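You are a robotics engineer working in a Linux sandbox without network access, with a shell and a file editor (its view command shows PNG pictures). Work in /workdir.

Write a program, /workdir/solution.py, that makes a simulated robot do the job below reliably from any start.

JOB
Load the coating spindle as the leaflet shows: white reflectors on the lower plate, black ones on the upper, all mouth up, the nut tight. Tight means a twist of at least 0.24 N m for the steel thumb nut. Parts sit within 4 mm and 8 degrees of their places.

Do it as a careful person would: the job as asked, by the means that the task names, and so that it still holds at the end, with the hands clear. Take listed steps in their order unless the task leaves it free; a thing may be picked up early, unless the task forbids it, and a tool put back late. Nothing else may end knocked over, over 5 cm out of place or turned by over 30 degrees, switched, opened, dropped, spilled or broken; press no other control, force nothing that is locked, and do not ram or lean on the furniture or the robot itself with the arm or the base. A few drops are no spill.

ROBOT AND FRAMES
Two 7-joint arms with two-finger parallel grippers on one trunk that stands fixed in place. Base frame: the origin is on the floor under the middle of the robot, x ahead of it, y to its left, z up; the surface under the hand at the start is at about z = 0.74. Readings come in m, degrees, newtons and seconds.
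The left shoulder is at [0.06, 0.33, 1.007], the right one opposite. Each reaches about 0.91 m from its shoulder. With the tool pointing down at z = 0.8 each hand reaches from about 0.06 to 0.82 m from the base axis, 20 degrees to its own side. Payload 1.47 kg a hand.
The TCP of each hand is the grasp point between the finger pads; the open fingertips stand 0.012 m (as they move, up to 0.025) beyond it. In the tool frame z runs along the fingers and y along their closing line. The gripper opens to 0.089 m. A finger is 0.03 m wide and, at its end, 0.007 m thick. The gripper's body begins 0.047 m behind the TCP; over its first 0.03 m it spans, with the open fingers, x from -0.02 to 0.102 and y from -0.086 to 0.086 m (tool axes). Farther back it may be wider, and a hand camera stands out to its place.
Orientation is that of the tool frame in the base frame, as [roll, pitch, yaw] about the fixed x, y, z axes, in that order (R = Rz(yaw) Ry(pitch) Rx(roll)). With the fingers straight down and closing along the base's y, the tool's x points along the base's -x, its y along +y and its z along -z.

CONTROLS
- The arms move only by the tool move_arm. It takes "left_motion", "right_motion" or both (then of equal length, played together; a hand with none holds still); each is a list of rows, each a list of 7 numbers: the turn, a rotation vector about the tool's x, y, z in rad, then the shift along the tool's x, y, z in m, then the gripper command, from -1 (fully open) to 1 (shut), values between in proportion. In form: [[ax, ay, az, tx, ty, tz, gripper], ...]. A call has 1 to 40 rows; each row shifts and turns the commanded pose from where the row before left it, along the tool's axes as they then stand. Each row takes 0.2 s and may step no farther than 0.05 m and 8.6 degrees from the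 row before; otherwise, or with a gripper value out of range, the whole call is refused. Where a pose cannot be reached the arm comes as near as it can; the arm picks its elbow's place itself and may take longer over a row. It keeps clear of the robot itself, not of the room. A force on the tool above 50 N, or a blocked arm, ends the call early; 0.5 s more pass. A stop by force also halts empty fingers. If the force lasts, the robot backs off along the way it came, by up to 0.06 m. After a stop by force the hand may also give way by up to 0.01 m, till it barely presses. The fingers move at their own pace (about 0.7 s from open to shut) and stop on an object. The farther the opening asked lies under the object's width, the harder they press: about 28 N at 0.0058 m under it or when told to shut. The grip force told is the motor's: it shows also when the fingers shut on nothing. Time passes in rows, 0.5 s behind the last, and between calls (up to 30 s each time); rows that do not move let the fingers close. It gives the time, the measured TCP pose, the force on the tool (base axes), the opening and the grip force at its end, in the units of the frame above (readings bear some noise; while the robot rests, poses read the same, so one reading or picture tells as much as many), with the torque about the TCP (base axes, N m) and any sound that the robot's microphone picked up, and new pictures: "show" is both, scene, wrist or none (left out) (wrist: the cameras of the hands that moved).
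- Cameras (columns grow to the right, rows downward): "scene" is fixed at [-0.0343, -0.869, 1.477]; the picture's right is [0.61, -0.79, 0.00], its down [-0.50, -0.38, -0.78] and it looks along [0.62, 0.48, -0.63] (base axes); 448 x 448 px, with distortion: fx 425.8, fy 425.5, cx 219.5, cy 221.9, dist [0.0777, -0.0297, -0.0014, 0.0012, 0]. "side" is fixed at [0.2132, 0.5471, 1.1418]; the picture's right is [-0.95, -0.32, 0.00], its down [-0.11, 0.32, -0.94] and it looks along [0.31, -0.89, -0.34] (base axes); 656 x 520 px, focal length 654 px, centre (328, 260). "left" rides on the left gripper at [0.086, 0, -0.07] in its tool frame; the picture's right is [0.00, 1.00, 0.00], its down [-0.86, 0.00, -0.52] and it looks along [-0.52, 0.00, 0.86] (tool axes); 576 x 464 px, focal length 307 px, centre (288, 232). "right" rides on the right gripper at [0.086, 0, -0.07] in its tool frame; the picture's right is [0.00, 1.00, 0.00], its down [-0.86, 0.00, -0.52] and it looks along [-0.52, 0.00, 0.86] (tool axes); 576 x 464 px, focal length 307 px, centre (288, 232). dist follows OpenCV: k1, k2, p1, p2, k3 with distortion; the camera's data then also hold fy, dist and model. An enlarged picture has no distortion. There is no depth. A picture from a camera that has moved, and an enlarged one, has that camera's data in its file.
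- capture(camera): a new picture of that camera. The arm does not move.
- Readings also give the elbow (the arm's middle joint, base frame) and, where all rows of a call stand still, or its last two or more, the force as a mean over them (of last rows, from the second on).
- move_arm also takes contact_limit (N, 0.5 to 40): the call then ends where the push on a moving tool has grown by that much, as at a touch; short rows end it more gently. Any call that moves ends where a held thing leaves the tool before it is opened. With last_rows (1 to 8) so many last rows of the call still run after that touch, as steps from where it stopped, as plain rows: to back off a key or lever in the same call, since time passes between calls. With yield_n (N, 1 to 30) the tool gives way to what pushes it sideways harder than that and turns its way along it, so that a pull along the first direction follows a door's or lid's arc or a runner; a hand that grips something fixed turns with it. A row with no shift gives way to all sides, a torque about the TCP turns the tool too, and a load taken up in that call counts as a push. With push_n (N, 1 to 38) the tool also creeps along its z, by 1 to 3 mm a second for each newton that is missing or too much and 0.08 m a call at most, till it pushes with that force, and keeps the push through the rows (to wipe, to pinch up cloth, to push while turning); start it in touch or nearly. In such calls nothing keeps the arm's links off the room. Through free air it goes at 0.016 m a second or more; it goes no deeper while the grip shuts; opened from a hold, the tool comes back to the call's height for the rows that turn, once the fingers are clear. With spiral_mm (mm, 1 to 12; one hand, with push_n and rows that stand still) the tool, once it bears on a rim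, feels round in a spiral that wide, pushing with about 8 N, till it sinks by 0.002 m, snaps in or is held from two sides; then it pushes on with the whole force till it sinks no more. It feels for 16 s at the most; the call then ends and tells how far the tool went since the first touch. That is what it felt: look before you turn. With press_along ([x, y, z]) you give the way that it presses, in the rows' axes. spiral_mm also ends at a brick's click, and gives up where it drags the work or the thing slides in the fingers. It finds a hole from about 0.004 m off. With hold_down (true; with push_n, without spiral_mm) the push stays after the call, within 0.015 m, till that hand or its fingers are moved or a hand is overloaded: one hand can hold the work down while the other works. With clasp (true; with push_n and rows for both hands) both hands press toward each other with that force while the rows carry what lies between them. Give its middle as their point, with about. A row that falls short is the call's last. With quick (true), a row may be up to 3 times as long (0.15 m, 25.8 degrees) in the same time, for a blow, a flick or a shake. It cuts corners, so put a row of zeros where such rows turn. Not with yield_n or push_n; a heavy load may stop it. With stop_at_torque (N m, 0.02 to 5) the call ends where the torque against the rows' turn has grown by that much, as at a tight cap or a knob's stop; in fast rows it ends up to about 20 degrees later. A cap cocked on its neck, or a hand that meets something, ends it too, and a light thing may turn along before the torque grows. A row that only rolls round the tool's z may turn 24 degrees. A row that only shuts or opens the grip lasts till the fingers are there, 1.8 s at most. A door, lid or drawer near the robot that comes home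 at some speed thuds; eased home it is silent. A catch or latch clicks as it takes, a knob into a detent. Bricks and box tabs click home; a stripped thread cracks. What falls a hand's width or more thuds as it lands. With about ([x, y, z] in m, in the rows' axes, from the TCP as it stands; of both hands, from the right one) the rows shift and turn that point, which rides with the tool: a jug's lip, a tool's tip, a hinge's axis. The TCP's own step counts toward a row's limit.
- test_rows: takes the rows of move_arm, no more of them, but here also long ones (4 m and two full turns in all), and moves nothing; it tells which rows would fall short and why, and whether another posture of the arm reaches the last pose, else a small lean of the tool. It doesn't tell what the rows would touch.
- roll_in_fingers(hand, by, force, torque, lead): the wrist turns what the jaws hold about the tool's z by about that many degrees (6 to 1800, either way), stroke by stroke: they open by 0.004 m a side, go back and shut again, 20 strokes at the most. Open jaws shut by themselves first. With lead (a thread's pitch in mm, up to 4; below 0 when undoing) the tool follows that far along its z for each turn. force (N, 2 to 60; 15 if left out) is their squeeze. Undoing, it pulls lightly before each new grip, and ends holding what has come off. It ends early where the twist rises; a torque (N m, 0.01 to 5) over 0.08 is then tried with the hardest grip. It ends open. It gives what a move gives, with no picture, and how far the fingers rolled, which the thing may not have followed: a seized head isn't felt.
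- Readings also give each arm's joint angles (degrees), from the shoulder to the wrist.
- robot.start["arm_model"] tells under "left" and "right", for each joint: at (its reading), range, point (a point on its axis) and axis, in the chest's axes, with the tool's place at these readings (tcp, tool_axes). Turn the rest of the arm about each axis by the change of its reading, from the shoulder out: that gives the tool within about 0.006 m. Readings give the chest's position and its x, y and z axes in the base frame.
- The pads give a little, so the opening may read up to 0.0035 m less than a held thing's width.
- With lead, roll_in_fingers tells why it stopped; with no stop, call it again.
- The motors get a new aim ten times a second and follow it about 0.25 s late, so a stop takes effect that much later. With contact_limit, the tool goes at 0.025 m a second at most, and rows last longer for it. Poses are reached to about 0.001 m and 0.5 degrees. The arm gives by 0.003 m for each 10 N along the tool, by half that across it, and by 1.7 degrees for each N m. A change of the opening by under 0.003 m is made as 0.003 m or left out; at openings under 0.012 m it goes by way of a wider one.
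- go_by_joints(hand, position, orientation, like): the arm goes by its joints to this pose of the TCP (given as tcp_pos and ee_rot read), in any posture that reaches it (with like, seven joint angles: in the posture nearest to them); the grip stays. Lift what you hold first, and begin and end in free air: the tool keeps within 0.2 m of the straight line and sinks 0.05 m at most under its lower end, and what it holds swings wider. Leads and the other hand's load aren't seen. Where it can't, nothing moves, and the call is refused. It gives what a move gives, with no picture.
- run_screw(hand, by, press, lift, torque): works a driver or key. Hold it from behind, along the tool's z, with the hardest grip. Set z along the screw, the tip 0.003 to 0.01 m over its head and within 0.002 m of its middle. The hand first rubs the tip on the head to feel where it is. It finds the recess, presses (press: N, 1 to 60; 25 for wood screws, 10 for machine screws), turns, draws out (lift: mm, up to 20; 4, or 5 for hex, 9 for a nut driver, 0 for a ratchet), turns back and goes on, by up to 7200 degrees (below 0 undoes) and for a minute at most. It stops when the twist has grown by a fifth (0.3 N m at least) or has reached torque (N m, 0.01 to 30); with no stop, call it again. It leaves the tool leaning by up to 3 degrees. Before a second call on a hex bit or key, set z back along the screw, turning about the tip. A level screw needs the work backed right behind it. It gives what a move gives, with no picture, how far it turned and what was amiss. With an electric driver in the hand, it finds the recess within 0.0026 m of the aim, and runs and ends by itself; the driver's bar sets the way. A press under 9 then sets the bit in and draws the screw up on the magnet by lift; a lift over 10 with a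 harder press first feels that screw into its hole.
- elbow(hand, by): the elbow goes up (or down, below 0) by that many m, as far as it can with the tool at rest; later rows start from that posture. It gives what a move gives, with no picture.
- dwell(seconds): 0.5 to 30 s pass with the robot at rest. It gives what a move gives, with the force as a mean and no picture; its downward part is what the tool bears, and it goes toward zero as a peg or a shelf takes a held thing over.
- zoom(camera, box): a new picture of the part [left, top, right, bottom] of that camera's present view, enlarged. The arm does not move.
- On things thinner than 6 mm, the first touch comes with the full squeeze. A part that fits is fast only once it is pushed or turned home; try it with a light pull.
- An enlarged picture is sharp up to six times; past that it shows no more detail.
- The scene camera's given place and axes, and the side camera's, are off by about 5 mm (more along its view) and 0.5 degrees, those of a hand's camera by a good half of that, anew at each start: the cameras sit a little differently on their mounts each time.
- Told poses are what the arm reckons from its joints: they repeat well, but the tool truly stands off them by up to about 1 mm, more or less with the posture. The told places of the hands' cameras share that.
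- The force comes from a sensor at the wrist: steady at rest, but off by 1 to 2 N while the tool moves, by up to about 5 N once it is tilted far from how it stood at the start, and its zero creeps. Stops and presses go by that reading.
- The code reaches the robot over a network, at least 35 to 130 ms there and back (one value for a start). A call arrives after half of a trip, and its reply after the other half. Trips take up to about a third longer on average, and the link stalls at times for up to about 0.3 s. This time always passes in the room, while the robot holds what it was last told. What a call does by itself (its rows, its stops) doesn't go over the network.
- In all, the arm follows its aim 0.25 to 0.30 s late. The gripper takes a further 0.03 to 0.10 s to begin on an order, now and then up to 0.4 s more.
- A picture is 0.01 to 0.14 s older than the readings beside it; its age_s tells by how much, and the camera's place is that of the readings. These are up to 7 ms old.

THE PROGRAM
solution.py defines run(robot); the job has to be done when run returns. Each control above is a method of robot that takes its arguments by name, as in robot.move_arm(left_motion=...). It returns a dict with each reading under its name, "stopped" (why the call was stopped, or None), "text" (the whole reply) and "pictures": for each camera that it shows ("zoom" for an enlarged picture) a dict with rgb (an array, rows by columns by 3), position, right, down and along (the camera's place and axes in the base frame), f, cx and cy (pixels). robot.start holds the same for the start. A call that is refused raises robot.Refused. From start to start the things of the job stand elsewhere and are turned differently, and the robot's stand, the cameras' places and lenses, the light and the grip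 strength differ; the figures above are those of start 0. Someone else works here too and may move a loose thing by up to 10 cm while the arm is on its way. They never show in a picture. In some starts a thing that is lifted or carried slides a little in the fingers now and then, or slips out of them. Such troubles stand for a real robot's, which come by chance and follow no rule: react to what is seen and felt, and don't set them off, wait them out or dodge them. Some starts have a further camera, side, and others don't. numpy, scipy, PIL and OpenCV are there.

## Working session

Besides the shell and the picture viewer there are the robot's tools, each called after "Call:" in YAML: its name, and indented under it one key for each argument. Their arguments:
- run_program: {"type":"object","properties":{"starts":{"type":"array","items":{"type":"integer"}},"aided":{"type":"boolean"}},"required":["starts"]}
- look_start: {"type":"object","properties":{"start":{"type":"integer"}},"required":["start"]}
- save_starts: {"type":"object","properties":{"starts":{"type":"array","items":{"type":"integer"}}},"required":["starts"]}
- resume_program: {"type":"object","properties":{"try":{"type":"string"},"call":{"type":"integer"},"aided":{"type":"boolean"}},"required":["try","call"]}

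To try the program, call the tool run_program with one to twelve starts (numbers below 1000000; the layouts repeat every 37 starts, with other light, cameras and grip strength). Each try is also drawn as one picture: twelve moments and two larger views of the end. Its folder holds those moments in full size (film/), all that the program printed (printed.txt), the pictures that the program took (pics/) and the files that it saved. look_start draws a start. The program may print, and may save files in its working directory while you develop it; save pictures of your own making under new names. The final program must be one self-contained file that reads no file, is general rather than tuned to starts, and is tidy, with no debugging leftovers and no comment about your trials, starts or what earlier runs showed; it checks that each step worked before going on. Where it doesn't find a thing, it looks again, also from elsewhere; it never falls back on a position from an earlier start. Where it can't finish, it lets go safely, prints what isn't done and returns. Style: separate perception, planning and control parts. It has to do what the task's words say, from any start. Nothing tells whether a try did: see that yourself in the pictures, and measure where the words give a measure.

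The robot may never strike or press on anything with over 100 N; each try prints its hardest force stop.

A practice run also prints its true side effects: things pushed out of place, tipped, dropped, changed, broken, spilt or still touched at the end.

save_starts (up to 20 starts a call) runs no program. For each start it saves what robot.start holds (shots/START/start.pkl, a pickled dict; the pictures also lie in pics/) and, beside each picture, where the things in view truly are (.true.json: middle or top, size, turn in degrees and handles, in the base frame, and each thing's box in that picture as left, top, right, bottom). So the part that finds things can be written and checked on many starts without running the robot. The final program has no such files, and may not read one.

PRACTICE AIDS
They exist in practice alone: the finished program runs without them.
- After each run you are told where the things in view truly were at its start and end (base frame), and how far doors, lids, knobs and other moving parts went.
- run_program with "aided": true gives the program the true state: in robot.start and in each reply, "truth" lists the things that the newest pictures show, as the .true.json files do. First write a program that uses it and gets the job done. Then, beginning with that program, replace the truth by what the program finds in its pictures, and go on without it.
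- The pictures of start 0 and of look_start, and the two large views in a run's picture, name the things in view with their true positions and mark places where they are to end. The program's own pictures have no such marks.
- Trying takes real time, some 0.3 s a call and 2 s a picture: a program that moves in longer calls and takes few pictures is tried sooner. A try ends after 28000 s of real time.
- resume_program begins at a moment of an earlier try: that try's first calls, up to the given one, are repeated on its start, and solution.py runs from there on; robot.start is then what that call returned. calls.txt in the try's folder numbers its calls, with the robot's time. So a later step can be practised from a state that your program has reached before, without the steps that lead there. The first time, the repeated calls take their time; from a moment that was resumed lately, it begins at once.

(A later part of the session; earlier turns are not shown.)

View /workdir/runs/040_start310/film.png

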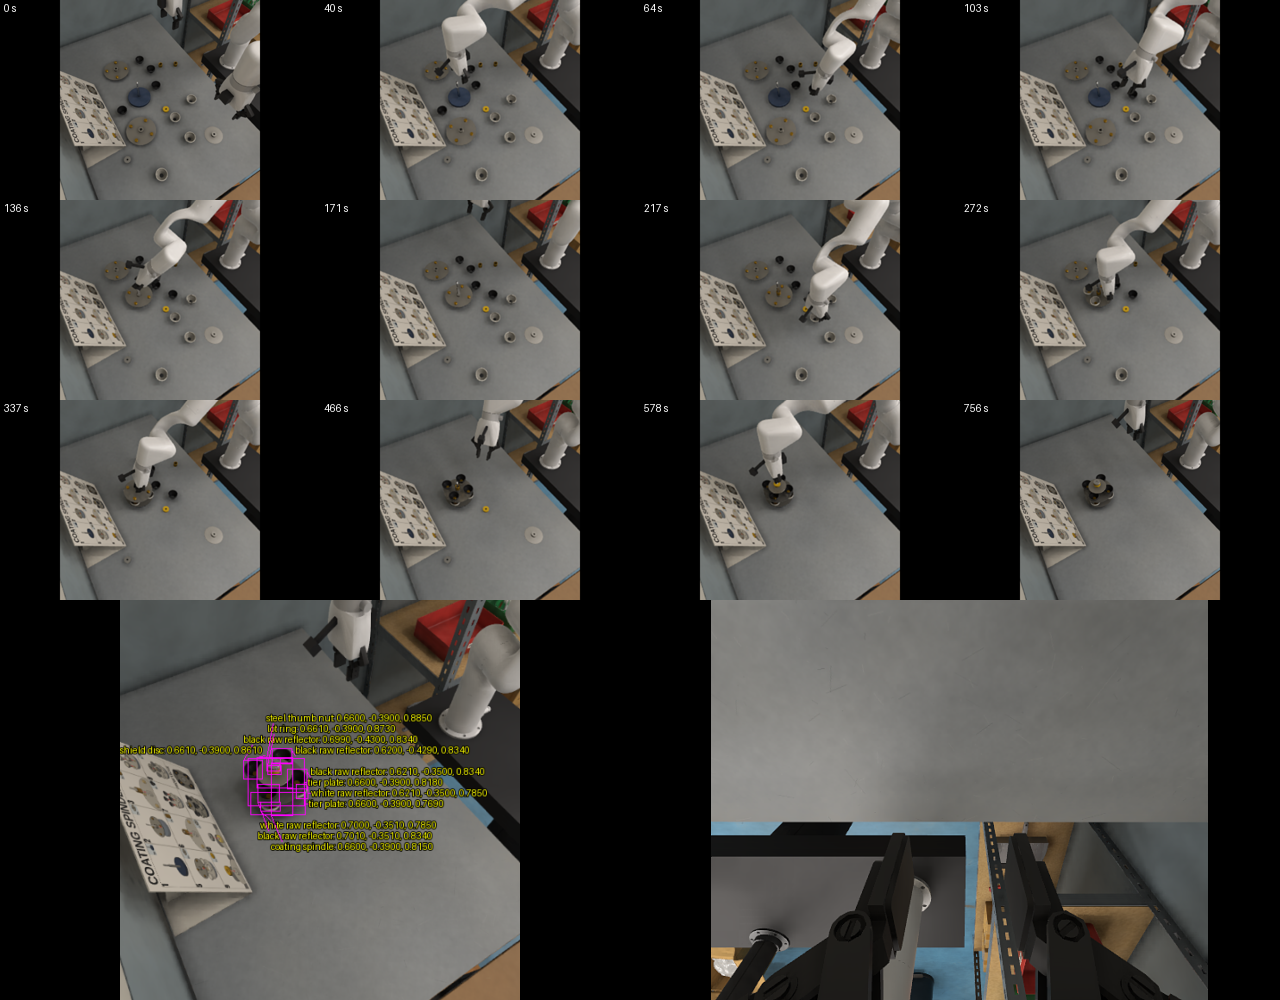

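View /workdir/runs/040_start308/film.png

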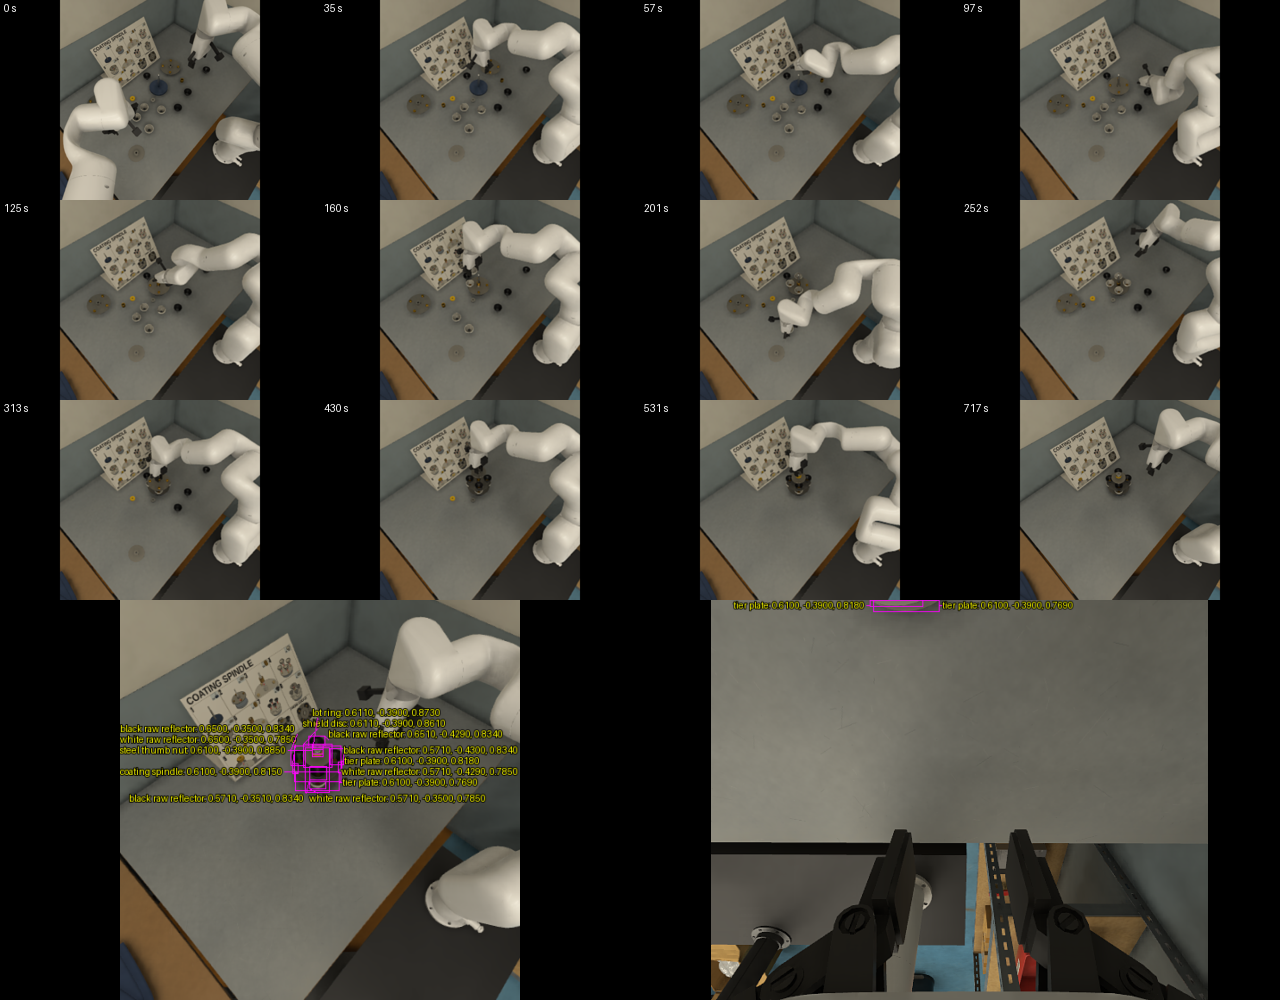

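Call:
run_program:
  starts: [313,314,315,316,317,318,319,320,321,322,323,324]

```text
start 313: the program ran to its end; ended at 752 s after 438 calls; force stops 0; side effects: none; picture: runs/041_start313/film.png
truly, at the start (base frame, m): tier plate middle [0.745, -0.16, 0.753], turned -97.0 degrees; brass spacer middle [0.594, -0.446, 0.751], turned -93.0 degrees; white raw reflector middle [0.458, -0.198, 0.756], turned 23.0 degrees; white raw reflector middle [0.623, 0.061, 0.756], turned 58.0 degrees; white raw reflector middle [0.558, -0.165, 0.756], turned 106.0 degrees; white raw reflector middle [0.506, -0.334, 0.756], turned 28.0 degrees; tier plate middle [0.744, -0.555, 0.753], turned -172.0 degrees; brass spacer middle [0.779, -0.376, 0.751], turned 4.0 degrees; black raw reflector middle [0.478, -0.434, 0.756], turned 7.0 degrees; black raw reflector middle [0.512, -0.544, 0.756], turned -47.0 degrees; black raw reflector middle [0.607, -0.519, 0.756], turned 90.0 degrees; black raw reflector middle [0.688, -0.706, 0.756], turned -118.0 degrees; shield disc middle [0.448, -0.03, 0.747], turned 27.0 degrees; lot ring middle [0.831, -0.031, 0.745], turned -23.0 degrees; steel thumb nut middle [0.764, -0.272, 0.747], turned 1.0 degrees; coating spindle middle [0.66, -0.34, 0.815], turned -90.0 degrees
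truly, at the end (base frame, m): tier plate middle [0.66, -0.34, 0.769], turned -180.0 degrees; brass spacer middle [0.661, -0.34, 0.843], turned -131.0 degrees; white raw reflector middle [0.621, -0.3, 0.785], turned -12.0 degrees; white raw reflector middle [0.621, -0.379, 0.785], turned 38.0 degrees; white raw reflector middle [0.699, -0.379, 0.785], turned 66.0 degrees; white raw reflector middle [0.699, -0.301, 0.785], turned 38.0 degrees; tier plate middle [0.66, -0.339, 0.818], turned 179.0 degrees; brass spacer middle [0.661, -0.34, 0.794], turned -106.0 degrees; black raw reflector middle [0.7, -0.379, 0.834], turned -9.0 degrees; black raw reflector middle [0.622, -0.3, 0.834], turned -23.0 degrees; black raw reflector middle [0.701, -0.3, 0.834], turned 113.0 degrees; black raw reflector middle [0.621, -0.378, 0.834], turned -91.0 degrees; shield disc middle [0.661, -0.34, 0.861], turned -13.0 degrees; lot ring middle [0.66, -0.34, 0.873], turned -20.0 degrees; steel thumb nut middle [0.66, -0.34, 0.885], turned 55.0 degrees; coating spindle middle [0.66, -0.34, 0.815], turned -90.0 degrees
Setback: the fingers missed the brass spacer.
The nut withstands a twist of 0.37 N m.
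The spindle is loaded and the nut is tight.

start 314: the program ran to its end; ended at 741 s after 419 calls; force stops 0; side effects: none; picture: runs/041_start314/film.png
truly, at the start (base frame, m): tier plate middle [0.707, -0.181, 0.753], turned -89.0 degrees; brass spacer middle [0.482, -0.361, 0.751], turned -39.0 degrees; white raw reflector middle [0.505, -0.276, 0.756], turned 98.0 degrees; white raw reflector middle [0.731, 0.037, 0.756], turned -15.0 degrees; white raw reflector middle [0.451, -0.478, 0.756], turned -91.0 degrees; white raw reflector middle [0.426, -0.088, 0.756], turned 122.0 degrees; tier plate middle [0.745, -0.52, 0.753], turned -83.0 degrees; brass spacer middle [0.769, -0.336, 0.751], turned 90.0 degrees; black raw reflector middle [0.528, -0.581, 0.756], turned 149.0 degrees; black raw reflector middle [0.614, -0.588, 0.756], turned -172.0 degrees; black raw reflector middle [0.544, -0.482, 0.756], turned 158.0 degrees; black raw reflector middle [0.724, -0.691, 0.756], turned 41.0 degrees; shield disc middle [0.572, -0.036, 0.747], turned 9.0 degrees; lot ring middle [0.597, 0.102, 0.745], turned 176.0 degrees; steel thumb nut middle [0.746, -0.052, 0.747], turned 69.0 degrees; coating spindle middle [0.66, -0.34, 0.815], turned -90.0 degrees
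truly, at the end (base frame, m): tier plate middle [0.66, -0.34, 0.818], turned -91.0 degrees; brass spacer middle [0.66, -0.34, 0.794], turned -118.0 degrees; white raw reflector middle [0.7, -0.301, 0.785], turned 109.0 degrees; white raw reflector middle [0.621, -0.379, 0.785], turned -50.0 degrees; white raw reflector middle [0.699, -0.38, 0.785], turned -88.0 degrees; white raw reflector middle [0.621, -0.3, 0.785], turned 67.0 degrees; tier plate middle [0.66, -0.34, 0.769], turned 0.0 degrees; brass spacer middle [0.66, -0.34, 0.843], turned 90.0 degrees; black raw reflector middle [0.621, -0.3, 0.834], turned -176.0 degrees; black raw reflector middle [0.7, -0.38, 0.834], turned -153.0 degrees; black raw reflector middle [0.7, -0.301, 0.834], turned 178.0 degrees; black raw reflector middle [0.62, -0.379, 0.834], turned 68.0 degrees; shield disc middle [0.66, -0.34, 0.861], turned -21.0 degrees; lot ring middle [0.661, -0.339, 0.873], turned 135.0 degrees; steel thumb nut middle [0.66, -0.34, 0.885], turned 24.0 degrees; coating spindle middle [0.66, -0.34, 0.815], turned -90.0 degrees
Setback: the fingers missed the tier plate.
Setback: the lot ring has left the fingers.
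The nut withstands a twist of 0.43 N m.
The spindle is loaded and the nut is tight.

start 315: the program ran to its end; ended at 707 s after 375 calls; force stops 0; side effects: none; picture: runs/041_start315/film.png
truly, at the start (base frame, m): tier plate middle [0.695, -0.21, 0.753], turned -97.0 degrees; brass spacer middle [0.548, -0.558, 0.751], turned -146.0 degrees; white raw reflector middle [0.481, -0.065, 0.756], turned 69.0 degrees; white raw reflector middle [0.412, -0.163, 0.756], turned -32.0 degrees; white raw reflector middle [0.555, -0.177, 0.756], turned 77.0 degrees; white raw reflector middle [0.351, -0.402, 0.756], turned -104.0 degrees; tier plate middle [0.692, -0.586, 0.753], turned -82.0 degrees; brass spacer middle [0.419, -0.615, 0.751], turned 47.0 degrees; black raw reflector middle [0.455, -0.367, 0.756], turned -126.0 degrees; black raw reflector middle [0.456, -0.546, 0.756], turned -101.0 degrees; black raw reflector middle [0.734, -0.374, 0.756], turned 40.0 degrees; black raw reflector middle [0.483, -0.619, 0.756], turned -177.0 degrees; shield disc middle [0.735, 0.023, 0.747], turned 120.0 degrees; lot ring middle [0.603, 0.016, 0.745], turned 40.0 degrees; steel thumb nut middle [0.488, -0.272, 0.747], turned 73.0 degrees; coating spindle middle [0.61, -0.39, 0.815], turned -90.0 degrees
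truly, at the end (base frame, m): tier plate middle [0.61, -0.39, 0.769], turned -88.0 degrees; brass spacer middle [0.61, -0.39, 0.794], turned -135.0 degrees; white raw reflector middle [0.57, -0.351, 0.785], turned 25.0 degrees; white raw reflector middle [0.65, -0.428, 0.785], turned -131.0 degrees; white raw reflector middle [0.648, -0.349, 0.785], turned 78.0 degrees; white raw reflector middle [0.572, -0.431, 0.785], turned -68.0 degrees; tier plate middle [0.61, -0.39, 0.818], turned -91.0 degrees; brass spacer middle [0.61, -0.39, 0.843], turned 86.0 degrees; black raw reflector middle [0.649, -0.43, 0.834], turned -126.0 degrees; black raw reflector middle [0.572, -0.349, 0.834], turned -73.0 degrees; black raw reflector middle [0.651, -0.351, 0.834], turned 61.0 degrees; black raw reflector middle [0.57, -0.428, 0.834], turned -146.0 degrees; shield disc middle [0.611, -0.39, 0.861], turned 85.0 degrees; lot ring middle [0.611, -0.39, 0.873], turned 6.0 degrees; steel thumb nut middle [0.61, -0.39, 0.885], turned -165.0 degrees; coating spindle middle [0.61, -0.39, 0.815], turned -90.0 degrees
Setback: the fingers missed the brass spacer.
The nut withstands a twist of 0.44 N m.
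The spindle is loaded and the nut is tight.

start 316: the program ran to its end; ended at 743 s after 391 calls; force stops 0; side effects: none; picture: runs/041_start316/film.png
truly, at the start (base frame, m): tier plate middle [0.73, -0.166, 0.753], turned 89.0 degrees; brass spacer middle [0.607, -0.13, 0.751], turned -177.0 degrees; white raw reflector middle [0.569, -0.451, 0.756], turned -101.0 degrees; white raw reflector middle [0.449, -0.189, 0.756], turned -156.0 degrees; white raw reflector middle [0.603, 0.09, 0.756], turned -7.0 degrees; white raw reflector middle [0.861, -0.018, 0.756], turned 43.0 degrees; tier plate middle [0.745, -0.52, 0.753], turned -83.0 degrees; brass spacer middle [0.55, -0.297, 0.751], turned 84.0 degrees; black raw reflector middle [0.612, -0.55, 0.756], turned -177.0 degrees; black raw reflector middle [0.45, -0.592, 0.756], turned -135.0 degrees; black raw reflector middle [0.822, -0.669, 0.756], turned -179.0 degrees; black raw reflector middle [0.628, -0.663, 0.756], turned -8.0 degrees; shield disc middle [0.477, -0.049, 0.747], turned 177.0 degrees; lot ring middle [0.555, -0.221, 0.745], turned -67.0 degrees; steel thumb nut middle [0.755, -0.006, 0.747], turned 101.0 degrees; coating spindle middle [0.66, -0.34, 0.815], turned -90.0 degrees
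truly, at the end (base frame, m): tier plate middle [0.66, -0.34, 0.769], turned -1.0 degrees; brass spacer middle [0.661, -0.34, 0.843], turned 163.0 degrees; white raw reflector middle [0.7, -0.302, 0.785], turned -70.0 degrees; white raw reflector middle [0.699, -0.38, 0.785], turned 170.0 degrees; white raw reflector middle [0.622, -0.3, 0.785], turned -61.0 degrees; white raw reflector middle [0.62, -0.379, 0.785], turned 8.0 degrees; tier plate middle [0.66, -0.34, 0.818], turned -90.0 degrees; brass spacer middle [0.66, -0.34, 0.794], turned 88.0 degrees; black raw reflector middle [0.7, -0.301, 0.834], turned -152.0 degrees; black raw reflector middle [0.621, -0.3, 0.834], turned -96.0 degrees; black raw reflector middle [0.621, -0.379, 0.834], turned -130.0 degrees; black raw reflector middle [0.7, -0.38, 0.834], turned 16.0 degrees; shield disc middle [0.661, -0.34, 0.861], turned 141.0 degrees; lot ring middle [0.66, -0.34, 0.873], turned -77.0 degrees; steel thumb nut middle [0.66, -0.34, 0.885], turned 54.0 degrees; coating spindle middle [0.66, -0.34, 0.815], turned -90.0 degrees
The nut withstands a twist of 0.33 N m.
The spindle is loaded and the nut is tight.

start 317: the program ran to its end; ended at 740 s after 408 calls; force stops 0; side effects: none; picture: runs/041_start317/film.png
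truly, at the start (base frame, m): tier plate middle [0.725, -0.203, 0.753], turned -93.0 degrees; brass spacer middle [0.478, -0.593, 0.751], turned 126.0 degrees; white raw reflector middle [0.458, -0.332, 0.756], turned -120.0 degrees; white raw reflector middle [0.437, -0.182, 0.756], turned -120.0 degrees; white raw reflector middle [0.798, -0.047, 0.756], turned -179.0 degrees; white raw reflector middle [0.593, -0.135, 0.756], turned 51.0 degrees; tier plate middle [0.729, -0.583, 0.753], turned -73.0 degrees; brass spacer middle [0.518, -0.398, 0.751], turned 18.0 degrees; black raw reflector middle [0.623, -0.757, 0.756], turned 164.0 degrees; black raw reflector middle [0.404, -0.467, 0.756], turned -65.0 degrees; black raw reflector middle [0.579, -0.659, 0.756], turned -52.0 degrees; black raw reflector middle [0.552, -0.524, 0.756], turned 126.0 degrees; shield disc middle [0.637, 0.015, 0.747], turned -154.0 degrees; lot ring middle [0.538, -0.221, 0.745], turned 41.0 degrees; steel thumb nut middle [0.855, -0.139, 0.747], turned 95.0 degrees; coating spindle middle [0.66, -0.39, 0.815], turned -90.0 degrees
truly, at the end (base frame, m): tier plate middle [0.66, -0.39, 0.769], turned 179.0 degrees; brass spacer middle [0.66, -0.39, 0.843], turned -110.0 degrees; white raw reflector middle [0.7, -0.351, 0.785], turned -41.0 degrees; white raw reflector middle [0.622, -0.35, 0.785], turned -155.0 degrees; white raw reflector middle [0.62, -0.429, 0.785], turned -173.0 degrees; white raw reflector middle [0.699, -0.43, 0.785], turned 15.0 degrees; tier plate middle [0.66, -0.39, 0.818], turned -91.0 degrees; brass spacer middle [0.66, -0.39, 0.794], turned 32.0 degrees; black raw reflector middle [0.62, -0.429, 0.834], turned -168.0 degrees; black raw reflector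 middle [0.699, -0.43, 0.834], turned -55.0 degrees; black raw reflector middle [0.621, -0.35, 0.834], turned -21.0 degrees; black raw reflector middle [0.7, -0.351, 0.834], turned 134.0 degrees; shield disc middle [0.661, -0.39, 0.861], turned 170.0 degrees; lot ring middle [0.66, -0.39, 0.873], turned 21.0 degrees; steel thumb nut middle [0.66, -0.39, 0.885], turned 103.0 degrees; coating spindle middle [0.66, -0.39, 0.815], turned -90.0 degrees
Setback: the brass spacer has left the fingers.
The nut withstands a twist of 0.37 N m.
The spindle is loaded and the nut is tight.

start 318: the program ran to its end; ended at 625 s after 361 calls; force stops 0; side effects: none; picture: runs/041_start318/film.png
truly, at the start (base frame, m): tier plate middle [0.676, -0.172, 0.753], turned 169.0 degrees; brass spacer middle [0.536, -0.412, 0.751], turned 120.0 degrees; white raw reflector middle [0.539, -0.174, 0.756], turned 80.0 degrees; white raw reflector middle [0.464, -0.26, 0.756], turned -176.0 degrees; white raw reflector middle [0.858, -0.072, 0.756], turned 167.0 degrees; white raw reflector middle [0.37, -0.133, 0.756], turned -8.0 degrees; tier plate middle [0.71, -0.633, 0.753], turned 141.0 degrees; brass spacer middle [0.782, -0.478, 0.751], turned -151.0 degrees; black raw reflector middle [0.623, -0.46, 0.756], turned -18.0 degrees; black raw reflector middle [0.469, -0.38, 0.756], turned -166.0 degrees; black raw reflector middle [0.416, -0.516, 0.756], turned -95.0 degrees; black raw reflector middle [0.536, -0.548, 0.756], turned -172.0 degrees; shield disc middle [0.571, 0.005, 0.747], turned 50.0 degrees; lot ring middle [0.471, -0.184, 0.745], turned 107.0 degrees; steel thumb nut middle [0.756, -0.341, 0.747], turned -9.0 degrees; coating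 spindle middle [0.66, -0.34, 0.815], turned -90.0 degrees
truly, at the end (base frame, m): tier plate middle [0.66, -0.34, 0.769], turned -180.0 degrees; brass spacer middle [0.661, -0.34, 0.843], turned 138.0 degrees; white raw reflector middle [0.699, -0.3, 0.785], turned 75.0 degrees; white raw reflector middle [0.7, -0.379, 0.785], turned 158.0 degrees; white raw reflector middle [0.621, -0.38, 0.785], turned 177.0 degrees; white raw reflector middle [0.621, -0.301, 0.785], turned -58.0 degrees; tier plate middle [0.661, -0.34, 0.818], turned 179.0 degrees; brass spacer middle [0.661, -0.34, 0.794], turned -146.0 degrees; black raw reflector middle [0.701, -0.3, 0.834], turned 73.0 degrees; black raw reflector middle [0.7, -0.379, 0.834], turned -168.0 degrees; black raw reflector middle [0.621, -0.378, 0.834], turned -75.0 degrees; black raw reflector middle [0.622, -0.3, 0.834], turned -142.0 degrees; shield disc middle [0.661, -0.339, 0.861], turned 15.0 degrees; lot ring middle [0.661, -0.339, 0.873], turned 86.0 degrees; steel thumb nut middle [0.66, -0.34, 0.885], turned -32.0 degrees; coating spindle middle [0.66, -0.34, 0.815], turned -90.0 degrees
The nut withstands a twist of 0.34 N m.
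The spindle is loaded and the nut is tight.

start 319: the program ran to its end; ended at 703 s after 374 calls; force stops 0; side effects: none; picture: runs/041_start319/film.png
truly, at the start (base frame, m): tier plate middle [0.745, -0.16, 0.753], turned -97.0 degrees; brass spacer middle [0.613, -0.044, 0.751], turned -81.0 degrees; white raw reflector middle [0.546, -0.283, 0.756], turned 103.0 degrees; white raw reflector middle [0.776, -0.317, 0.756], turned 3.0 degrees; white raw reflector middle [0.541, -0.156, 0.756], turned 79.0 degrees; white raw reflector middle [0.454, -0.273, 0.756], turned -2.0 degrees; tier plate middle [0.705, -0.663, 0.753], turned 35.0 degrees; brass spacer middle [0.695, -0.477, 0.751], turned -165.0 degrees; black raw reflector middle [0.531, -0.473, 0.756], turned 97.0 degrees; black raw reflector middle [0.555, -0.567, 0.756], turned 79.0 degrees; black raw reflector middle [0.417, -0.388, 0.756], turned 36.0 degrees; black raw reflector middle [0.612, -0.478, 0.756], turned 163.0 degrees; shield disc middle [0.61, 0.084, 0.747], turned 89.0 degrees; lot ring middle [0.452, -0.062, 0.745], turned 136.0 degrees; steel thumb nut middle [0.799, -0.017, 0.747], turned 60.0 degrees; coating spindle middle [0.66, -0.34, 0.815], turned -90.0 degrees
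truly, at the end (base frame, m): tier plate middle [0.66, -0.34, 0.769], turned 178.0 degrees; brass spacer middle [0.66, -0.34, 0.843], turned -106.0 degrees; white raw reflector middle [0.701, -0.302, 0.785], turned 115.0 degrees; white raw reflector middle [0.622, -0.299, 0.785], turned 9.0 degrees; white raw reflector middle [0.62, -0.379, 0.785], turned 74.0 degrees; white raw reflector middle [0.699, -0.381, 0.785], turned -28.0 degrees; tier plate middle [0.66, -0.34, 0.818], turned 90.0 degrees; brass spacer middle [0.661, -0.34, 0.794], turned 139.0 degrees; black raw reflector middle [0.7, -0.38, 0.834], turned 106.0 degrees; black raw reflector middle [0.62, -0.38, 0.834], turned 100.0 degrees; black raw reflector middle [0.621, -0.3, 0.834], turned 50.0 degrees; black raw reflector middle [0.7, -0.301, 0.834], turned 148.0 degrees; shield disc middle [0.66, -0.34, 0.861], turned 53.0 degrees; lot ring middle [0.66, -0.34, 0.873], turned 102.0 degrees; steel thumb nut middle [0.66, -0.34, 0.885], turned -15.0 degrees; coating spindle middle [0.66, -0.34, 0.815], turned -90.0 degrees
The nut withstands a twist of 0.34 N m.
The spindle is loaded and the nut is tight.

start 320: the program ran to its end; ended at 708 s after 408 calls; force stops 0; side effects: none; picture: runs/041_start320/film.png
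truly, at the start (base frame, m): tier plate middle [0.695, -0.21, 0.753], turned -97.0 degrees; brass spacer middle [0.435, -0.306, 0.751], turned 147.0 degrees; white raw reflector middle [0.365, -0.172, 0.756], turned -161.0 degrees; white raw reflector middle [0.384, -0.043, 0.756], turned -120.0 degrees; white raw reflector middle [0.467, -0.389, 0.756], turned -67.0 degrees; white raw reflector middle [0.523, -0.197, 0.756], turned -172.0 degrees; tier plate middle [0.688, -0.561, 0.753], turned -87.0 degrees; brass spacer middle [0.55, -0.649, 0.751], turned 158.0 degrees; black raw reflector middle [0.483, -0.527, 0.756], turned 88.0 degrees; black raw reflector middle [0.371, -0.457, 0.756], turned 29.0 degrees; black raw reflector middle [0.563, -0.518, 0.756], turned 15.0 degrees; black raw reflector middle [0.45, -0.611, 0.756], turned 37.0 degrees; shield disc middle [0.635, -0.014, 0.747], turned -20.0 degrees; lot ring middle [0.489, -0.079, 0.745], turned 10.0 degrees; steel thumb nut middle [0.77, 0.011, 0.747], turned -179.0 degrees; coating spindle middle [0.61, -0.39, 0.815], turned -90.0 degrees
truly, at the end (base frame, m): tier plate middle [0.611, -0.39, 0.818], turned -90.0 degrees; brass spacer middle [0.611, -0.39, 0.843], turned 138.0 degrees; white raw reflector middle [0.571, -0.35, 0.785], turned 153.0 degrees; white raw reflector middle [0.571, -0.43, 0.785], turned -147.0 degrees; white raw reflector middle [0.65, -0.35, 0.785], turned -41.0 degrees; white raw reflector middle [0.65, -0.429, 0.785], turned 165.0 degrees; tier plate middle [0.61, -0.39, 0.769], turned 0.0 degrees; black raw reflector middle [0.651, -0.429, 0.834], turned 103.0 degrees; black raw reflector middle [0.571, -0.351, 0.834], turned 48.0 degrees; black raw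 reflector middle [0.65, -0.35, 0.834], turned -13.0 degrees; black raw reflector middle [0.572, -0.429, 0.834], turned 69.0 degrees; shield disc middle [0.611, -0.389, 0.861], turned -54.0 degrees; lot ring middle [0.611, -0.39, 0.873], turned -24.0 degrees; steel thumb nut middle [0.61, -0.39, 0.885], turned 95.0 degrees; coating spindle middle [0.61, -0.39, 0.815], turned -90.0 degrees; folded blue shorts middle [0.544, 0.469, 0.764], turned -89.0 degrees
Setback: the fingers missed the white reflector.
The nut withstands a twist of 0.37 N m.
The spindle is loaded and the nut is tight.

start 321: the program ran to its end; ended at 684 s after 373 calls; force stops 0; side effects: none; picture: runs/041_start321/film.png
truly, at the start (base frame, m): tier plate middle [0.728, -0.112, 0.753], turned -84.0 degrees; brass spacer middle [0.768, -0.401, 0.751], turned 116.0 degrees; white raw reflector middle [0.593, -0.228, 0.756], turned -22.0 degrees; white raw reflector middle [0.424, -0.201, 0.756], turned 91.0 degrees; white raw reflector middle [0.499, -0.293, 0.756], turned 14.0 degrees; white raw reflector middle [0.601, -0.13, 0.756], turned 99.0 degrees; tier plate middle [0.739, -0.529, 0.753], turned -83.0 degrees; brass spacer middle [0.58, -0.434, 0.751], turned -167.0 degrees; black raw reflector middle [0.457, -0.541, 0.756], turned 9.0 degrees; black raw reflector middle [0.551, -0.526, 0.756], turned -146.0 degrees; black raw reflector middle [0.435, -0.401, 0.756], turned 30.0 degrees; black raw reflector middle [0.816, -0.67, 0.756], turned -129.0 degrees; shield disc middle [0.378, -0.076, 0.747], turned -15.0 degrees; lot ring middle [0.647, 0.055, 0.745], turned 67.0 degrees; steel thumb nut middle [0.589, -0.024, 0.747], turned -42.0 degrees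; coating spindle middle [0.66, -0.34, 0.815], turned -90.0 degrees
truly, at the end (base frame, m): tier plate middle [0.66, -0.34, 0.769], turned -90.0 degrees; brass spacer middle [0.66, -0.34, 0.794], turned 16.0 degrees; white raw reflector middle [0.699, -0.299, 0.785], turned -6.0 degrees; white raw reflector middle [0.621, -0.379, 0.785], turned 87.0 degrees; white raw reflector middle [0.7, -0.379, 0.785], turned -6.0 degrees; white raw reflector middle [0.621, -0.301, 0.785], turned 63.0 degrees; tier plate middle [0.66, -0.34, 0.818], turned -90.0 degrees; brass spacer middle [0.66, -0.34, 0.843], turned -62.0 degrees; black raw reflector middle [0.621, -0.3, 0.834], turned 44.0 degrees; black raw reflector middle [0.7, -0.3, 0.834], turned -121.0 degrees; black raw reflector middle [0.7, -0.379, 0.834], turned 38.0 degrees; black raw reflector middle [0.621, -0.379, 0.834], turned -79.0 degrees; shield disc middle [0.66, -0.34, 0.861], turned -57.0 degrees; lot ring middle [0.661, -0.339, 0.873], turned 32.0 degrees; steel thumb nut middle [0.66, -0.34, 0.885], turned -114.0 degrees; coating spindle middle [0.66, -0.34, 0.815], turned -90.0 degrees
Setback: the fingers missed the tier plate.
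The nut withstands a twist of 0.45 N m.
The spindle is loaded and the nut is tight.

start 322: the program ran to its end; ended at 756 s after 355 calls; force stops 0; side effects: none; picture: runs/041_start322/film.png
truly, at the start (base frame, m): tier plate middle [0.677, -0.247, 0.753], turned -95.0 degrees; brass spacer middle [0.523, -0.682, 0.751], turned 35.0 degrees; white raw reflector middle [0.73, -0.464, 0.756], turned -82.0 degrees; white raw reflector middle [0.361, -0.114, 0.756], turned 106.0 degrees; white raw reflector middle [0.541, -0.221, 0.756], turned -35.0 degrees; white raw reflector middle [0.455, -0.32, 0.756], turned 64.0 degrees; tier plate middle [0.649, -0.628, 0.753], turned -73.0 degrees; brass spacer middle [0.708, -0.369, 0.751], turned 100.0 degrees; black raw reflector middle [0.477, -0.563, 0.756], turned -29.0 degrees; black raw reflector middle [0.443, -0.662, 0.756], turned -179.0 degrees; black raw reflector middle [0.487, -0.462, 0.756], turned -37.0 degrees; black raw reflector middle [0.604, -0.798, 0.756], turned -176.0 degrees; shield disc middle [0.59, -0.03, 0.747], turned -110.0 degrees; lot ring middle [0.319, -0.285, 0.745], turned 167.0 degrees; steel thumb nut middle [0.712, -0.073, 0.747], turned -76.0 degrees; coating spindle middle [0.61, -0.44, 0.815], turned -90.0 degrees
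truly, at the end (base frame, m): tier plate middle [0.61, -0.44, 0.818], turned -91.0 degrees; brass spacer middle [0.61, -0.44, 0.843], turned 61.0 degrees; white raw reflector middle [0.65, -0.401, 0.785], turned 1.0 degrees; white raw reflector middle [0.57, -0.479, 0.785], turned 87.0 degrees; white raw reflector middle [0.571, -0.4, 0.785], turned -64.0 degrees; white raw reflector middle [0.648, -0.48, 0.785], turned 48.0 degrees; tier plate middle [0.61, -0.44, 0.769], turned -91.0 degrees; brass spacer middle [0.61, -0.44, 0.794], turned 116.0 degrees; black raw reflector middle [0.65, -0.401, 0.834], turned -4.0 degrees; black raw reflector middle [0.572, -0.399, 0.834], turned -149.0 degrees; black raw reflector middle [0.649, -0.48, 0.834], turned -82.0 degrees; black raw reflector middle [0.57, -0.478, 0.834], turned -141.0 degrees; shield disc middle [0.611, -0.44, 0.861], turned -149.0 degrees; lot ring middle [0.61, -0.44, 0.873], turned -79.0 degrees; steel thumb nut middle [0.61, -0.44, 0.885], turned -136.0 degrees; coating spindle middle [0.61, -0.44, 0.815], turned -90.0 degrees
The nut withstands a twist of 0.33 N m.
The spindle is loaded and the nut is tight.

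start 323: the program ran to its end; ended at 727 s after 370 calls; force stops 0; side effects: none; picture: runs/041_start323/film.png
truly, at the start (base frame, m): tier plate middle [0.695, -0.26, 0.753], turned -97.0 degrees; brass spacer middle [0.489, -0.516, 0.751], turned -95.0 degrees; white raw reflector middle [0.395, -0.319, 0.756], turned -20.0 degrees; white raw reflector middle [0.655, -0.114, 0.756], turned -171.0 degrees; white raw reflector middle [0.507, -0.134, 0.756], turned 23.0 degrees; white raw reflector middle [0.388, -0.202, 0.756], turned -149.0 degrees; tier plate middle [0.695, -0.62, 0.753], turned -83.0 degrees; brass spacer middle [0.501, -0.456, 0.751], turned -154.0 degrees; black raw reflector middle [0.484, -0.587, 0.756], turned -91.0 degrees; black raw reflector middle [0.565, -0.669, 0.756], turned 94.0 degrees; black raw reflector middle [0.726, -0.79, 0.756], turned -131.0 degrees; black raw reflector middle [0.557, -0.541, 0.756], turned -94.0 degrees; shield disc middle [0.494, 0.012, 0.747], turned -90.0 degrees; lot ring middle [0.767, -0.082, 0.745], turned 22.0 degrees; steel thumb nut middle [0.501, -0.394, 0.747], turned -42.0 degrees; coating spindle middle [0.61, -0.44, 0.815], turned -90.0 degrees
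truly, at the end (base frame, m): tier plate middle [0.611, -0.44, 0.818], turned -90.0 degrees; brass spacer middle [0.61, -0.44, 0.843], turned -162.0 degrees; white raw reflector middle [0.649, -0.4, 0.785], turned -4.0 degrees; white raw reflector middle [0.571, -0.48, 0.785], turned -177.0 degrees; white raw reflector middle [0.65, -0.479, 0.785], turned -18.0 degrees; white raw reflector middle [0.57, -0.4, 0.785], turned 177.0 degrees; tier plate middle [0.61, -0.44, 0.769], turned 1.0 degrees; brass spacer middle [0.611, -0.44, 0.794], turned 136.0 degrees; black raw reflector middle [0.651, -0.479, 0.834], turned -74.0 degrees; black raw reflector middle [0.571, -0.4, 0.834], turned 120.0 degrees; black raw reflector middle [0.572, -0.479, 0.834], turned -87.0 degrees; black raw reflector middle [0.65, -0.4, 0.834], turned 8.0 degrees; shield disc middle [0.611, -0.44, 0.861], turned -142.0 degrees; lot ring middle [0.611, -0.44, 0.873], turned -9.0 degrees; steel thumb nut middle [0.61, -0.44, 0.885], turned -12.0 degrees; coating spindle middle [0.61, -0.44, 0.815], turned -90.0 degrees
The nut withstands a twist of 0.40 N m.
The spindle is loaded and the nut is tight.

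start 324: the program ran to its end; ended at 687 s after 402 calls; force stops 0; side effects: none; picture: runs/041_start324/film.png
truly, at the start (base frame, m): tier plate middle [0.695, -0.21, 0.753], turned -97.0 degrees; brass spacer middle [0.531, -0.204, 0.751], turned 26.0 degrees; white raw reflector middle [0.392, -0.273, 0.756], turned -174.0 degrees; white raw reflector middle [0.445, -0.395, 0.756], turned -31.0 degrees; white raw reflector middle [0.376, -0.145, 0.756], turned 7.0 degrees; white raw reflector middle [0.773, -0.061, 0.756], turned 45.0 degrees; tier plate middle [0.677, -0.583, 0.753], turned -84.0 degrees; brass spacer middle [0.448, -0.532, 0.751], turned -56.0 degrees; black raw reflector middle [0.625, -0.72, 0.756], turned 73.0 degrees; black raw reflector middle [0.542, -0.584, 0.756], turned -134.0 degrees; black raw reflector middle [0.463, -0.729, 0.756], turned 75.0 degrees; black raw reflector middle [0.736, -0.375, 0.756], turned -56.0 degrees; shield disc middle [0.53, 0.009, 0.747], turned 28.0 degrees; lot ring middle [0.457, -0.221, 0.745], turned -98.0 degrees; steel thumb nut middle [0.664, 0.072, 0.747], turned 131.0 degrees; coating spindle middle [0.61, -0.39, 0.815], turned -90.0 degrees
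truly, at the end (base frame, m): tier plate middle [0.611, -0.39, 0.818], turned -88.0 degrees; brass spacer middle [0.611, -0.39, 0.794], turned -14.0 degrees; white raw reflector middle [0.65, -0.429, 0.785], turned 161.0 degrees; white raw reflector middle [0.65, -0.351, 0.785], turned -5.0 degrees; white raw reflector middle [0.571, -0.351, 0.785], turned -37.0 degrees; white raw reflector middle [0.571, -0.43, 0.785], turned 24.0 degrees; tier plate middle [0.61, -0.39, 0.769], turned 0.0 degrees; brass spacer middle [0.611, -0.39, 0.843], turned -40.0 degrees; black raw reflector middle [0.57, -0.352, 0.834], turned 107.0 degrees; black raw reflector middle [0.652, -0.428, 0.834], turned -114.0 degrees; black raw reflector middle [0.573, -0.43, 0.834], turned 114.0 degrees; black raw reflector middle [0.649, -0.349, 0.834], turned -96.0 degrees; shield disc middle [0.61, -0.39, 0.861], turned -19.0 degrees; lot ring middle [0.611, -0.39, 0.873], turned -118.0 degrees; steel thumb nut middle [0.61, -0.39, 0.885], turned 69.0 degrees; coating spindle middle [0.61, -0.39, 0.815], turned -90.0 degrees
The nut withstands a twist of 0.39 N m.
The spindle is loaded and the nut is tight.
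```

```bash
cd /workdir; md5sum solution.py
```

```text
dfdf5f21b7aad27ef9b3a510d3933303  solution.py
```

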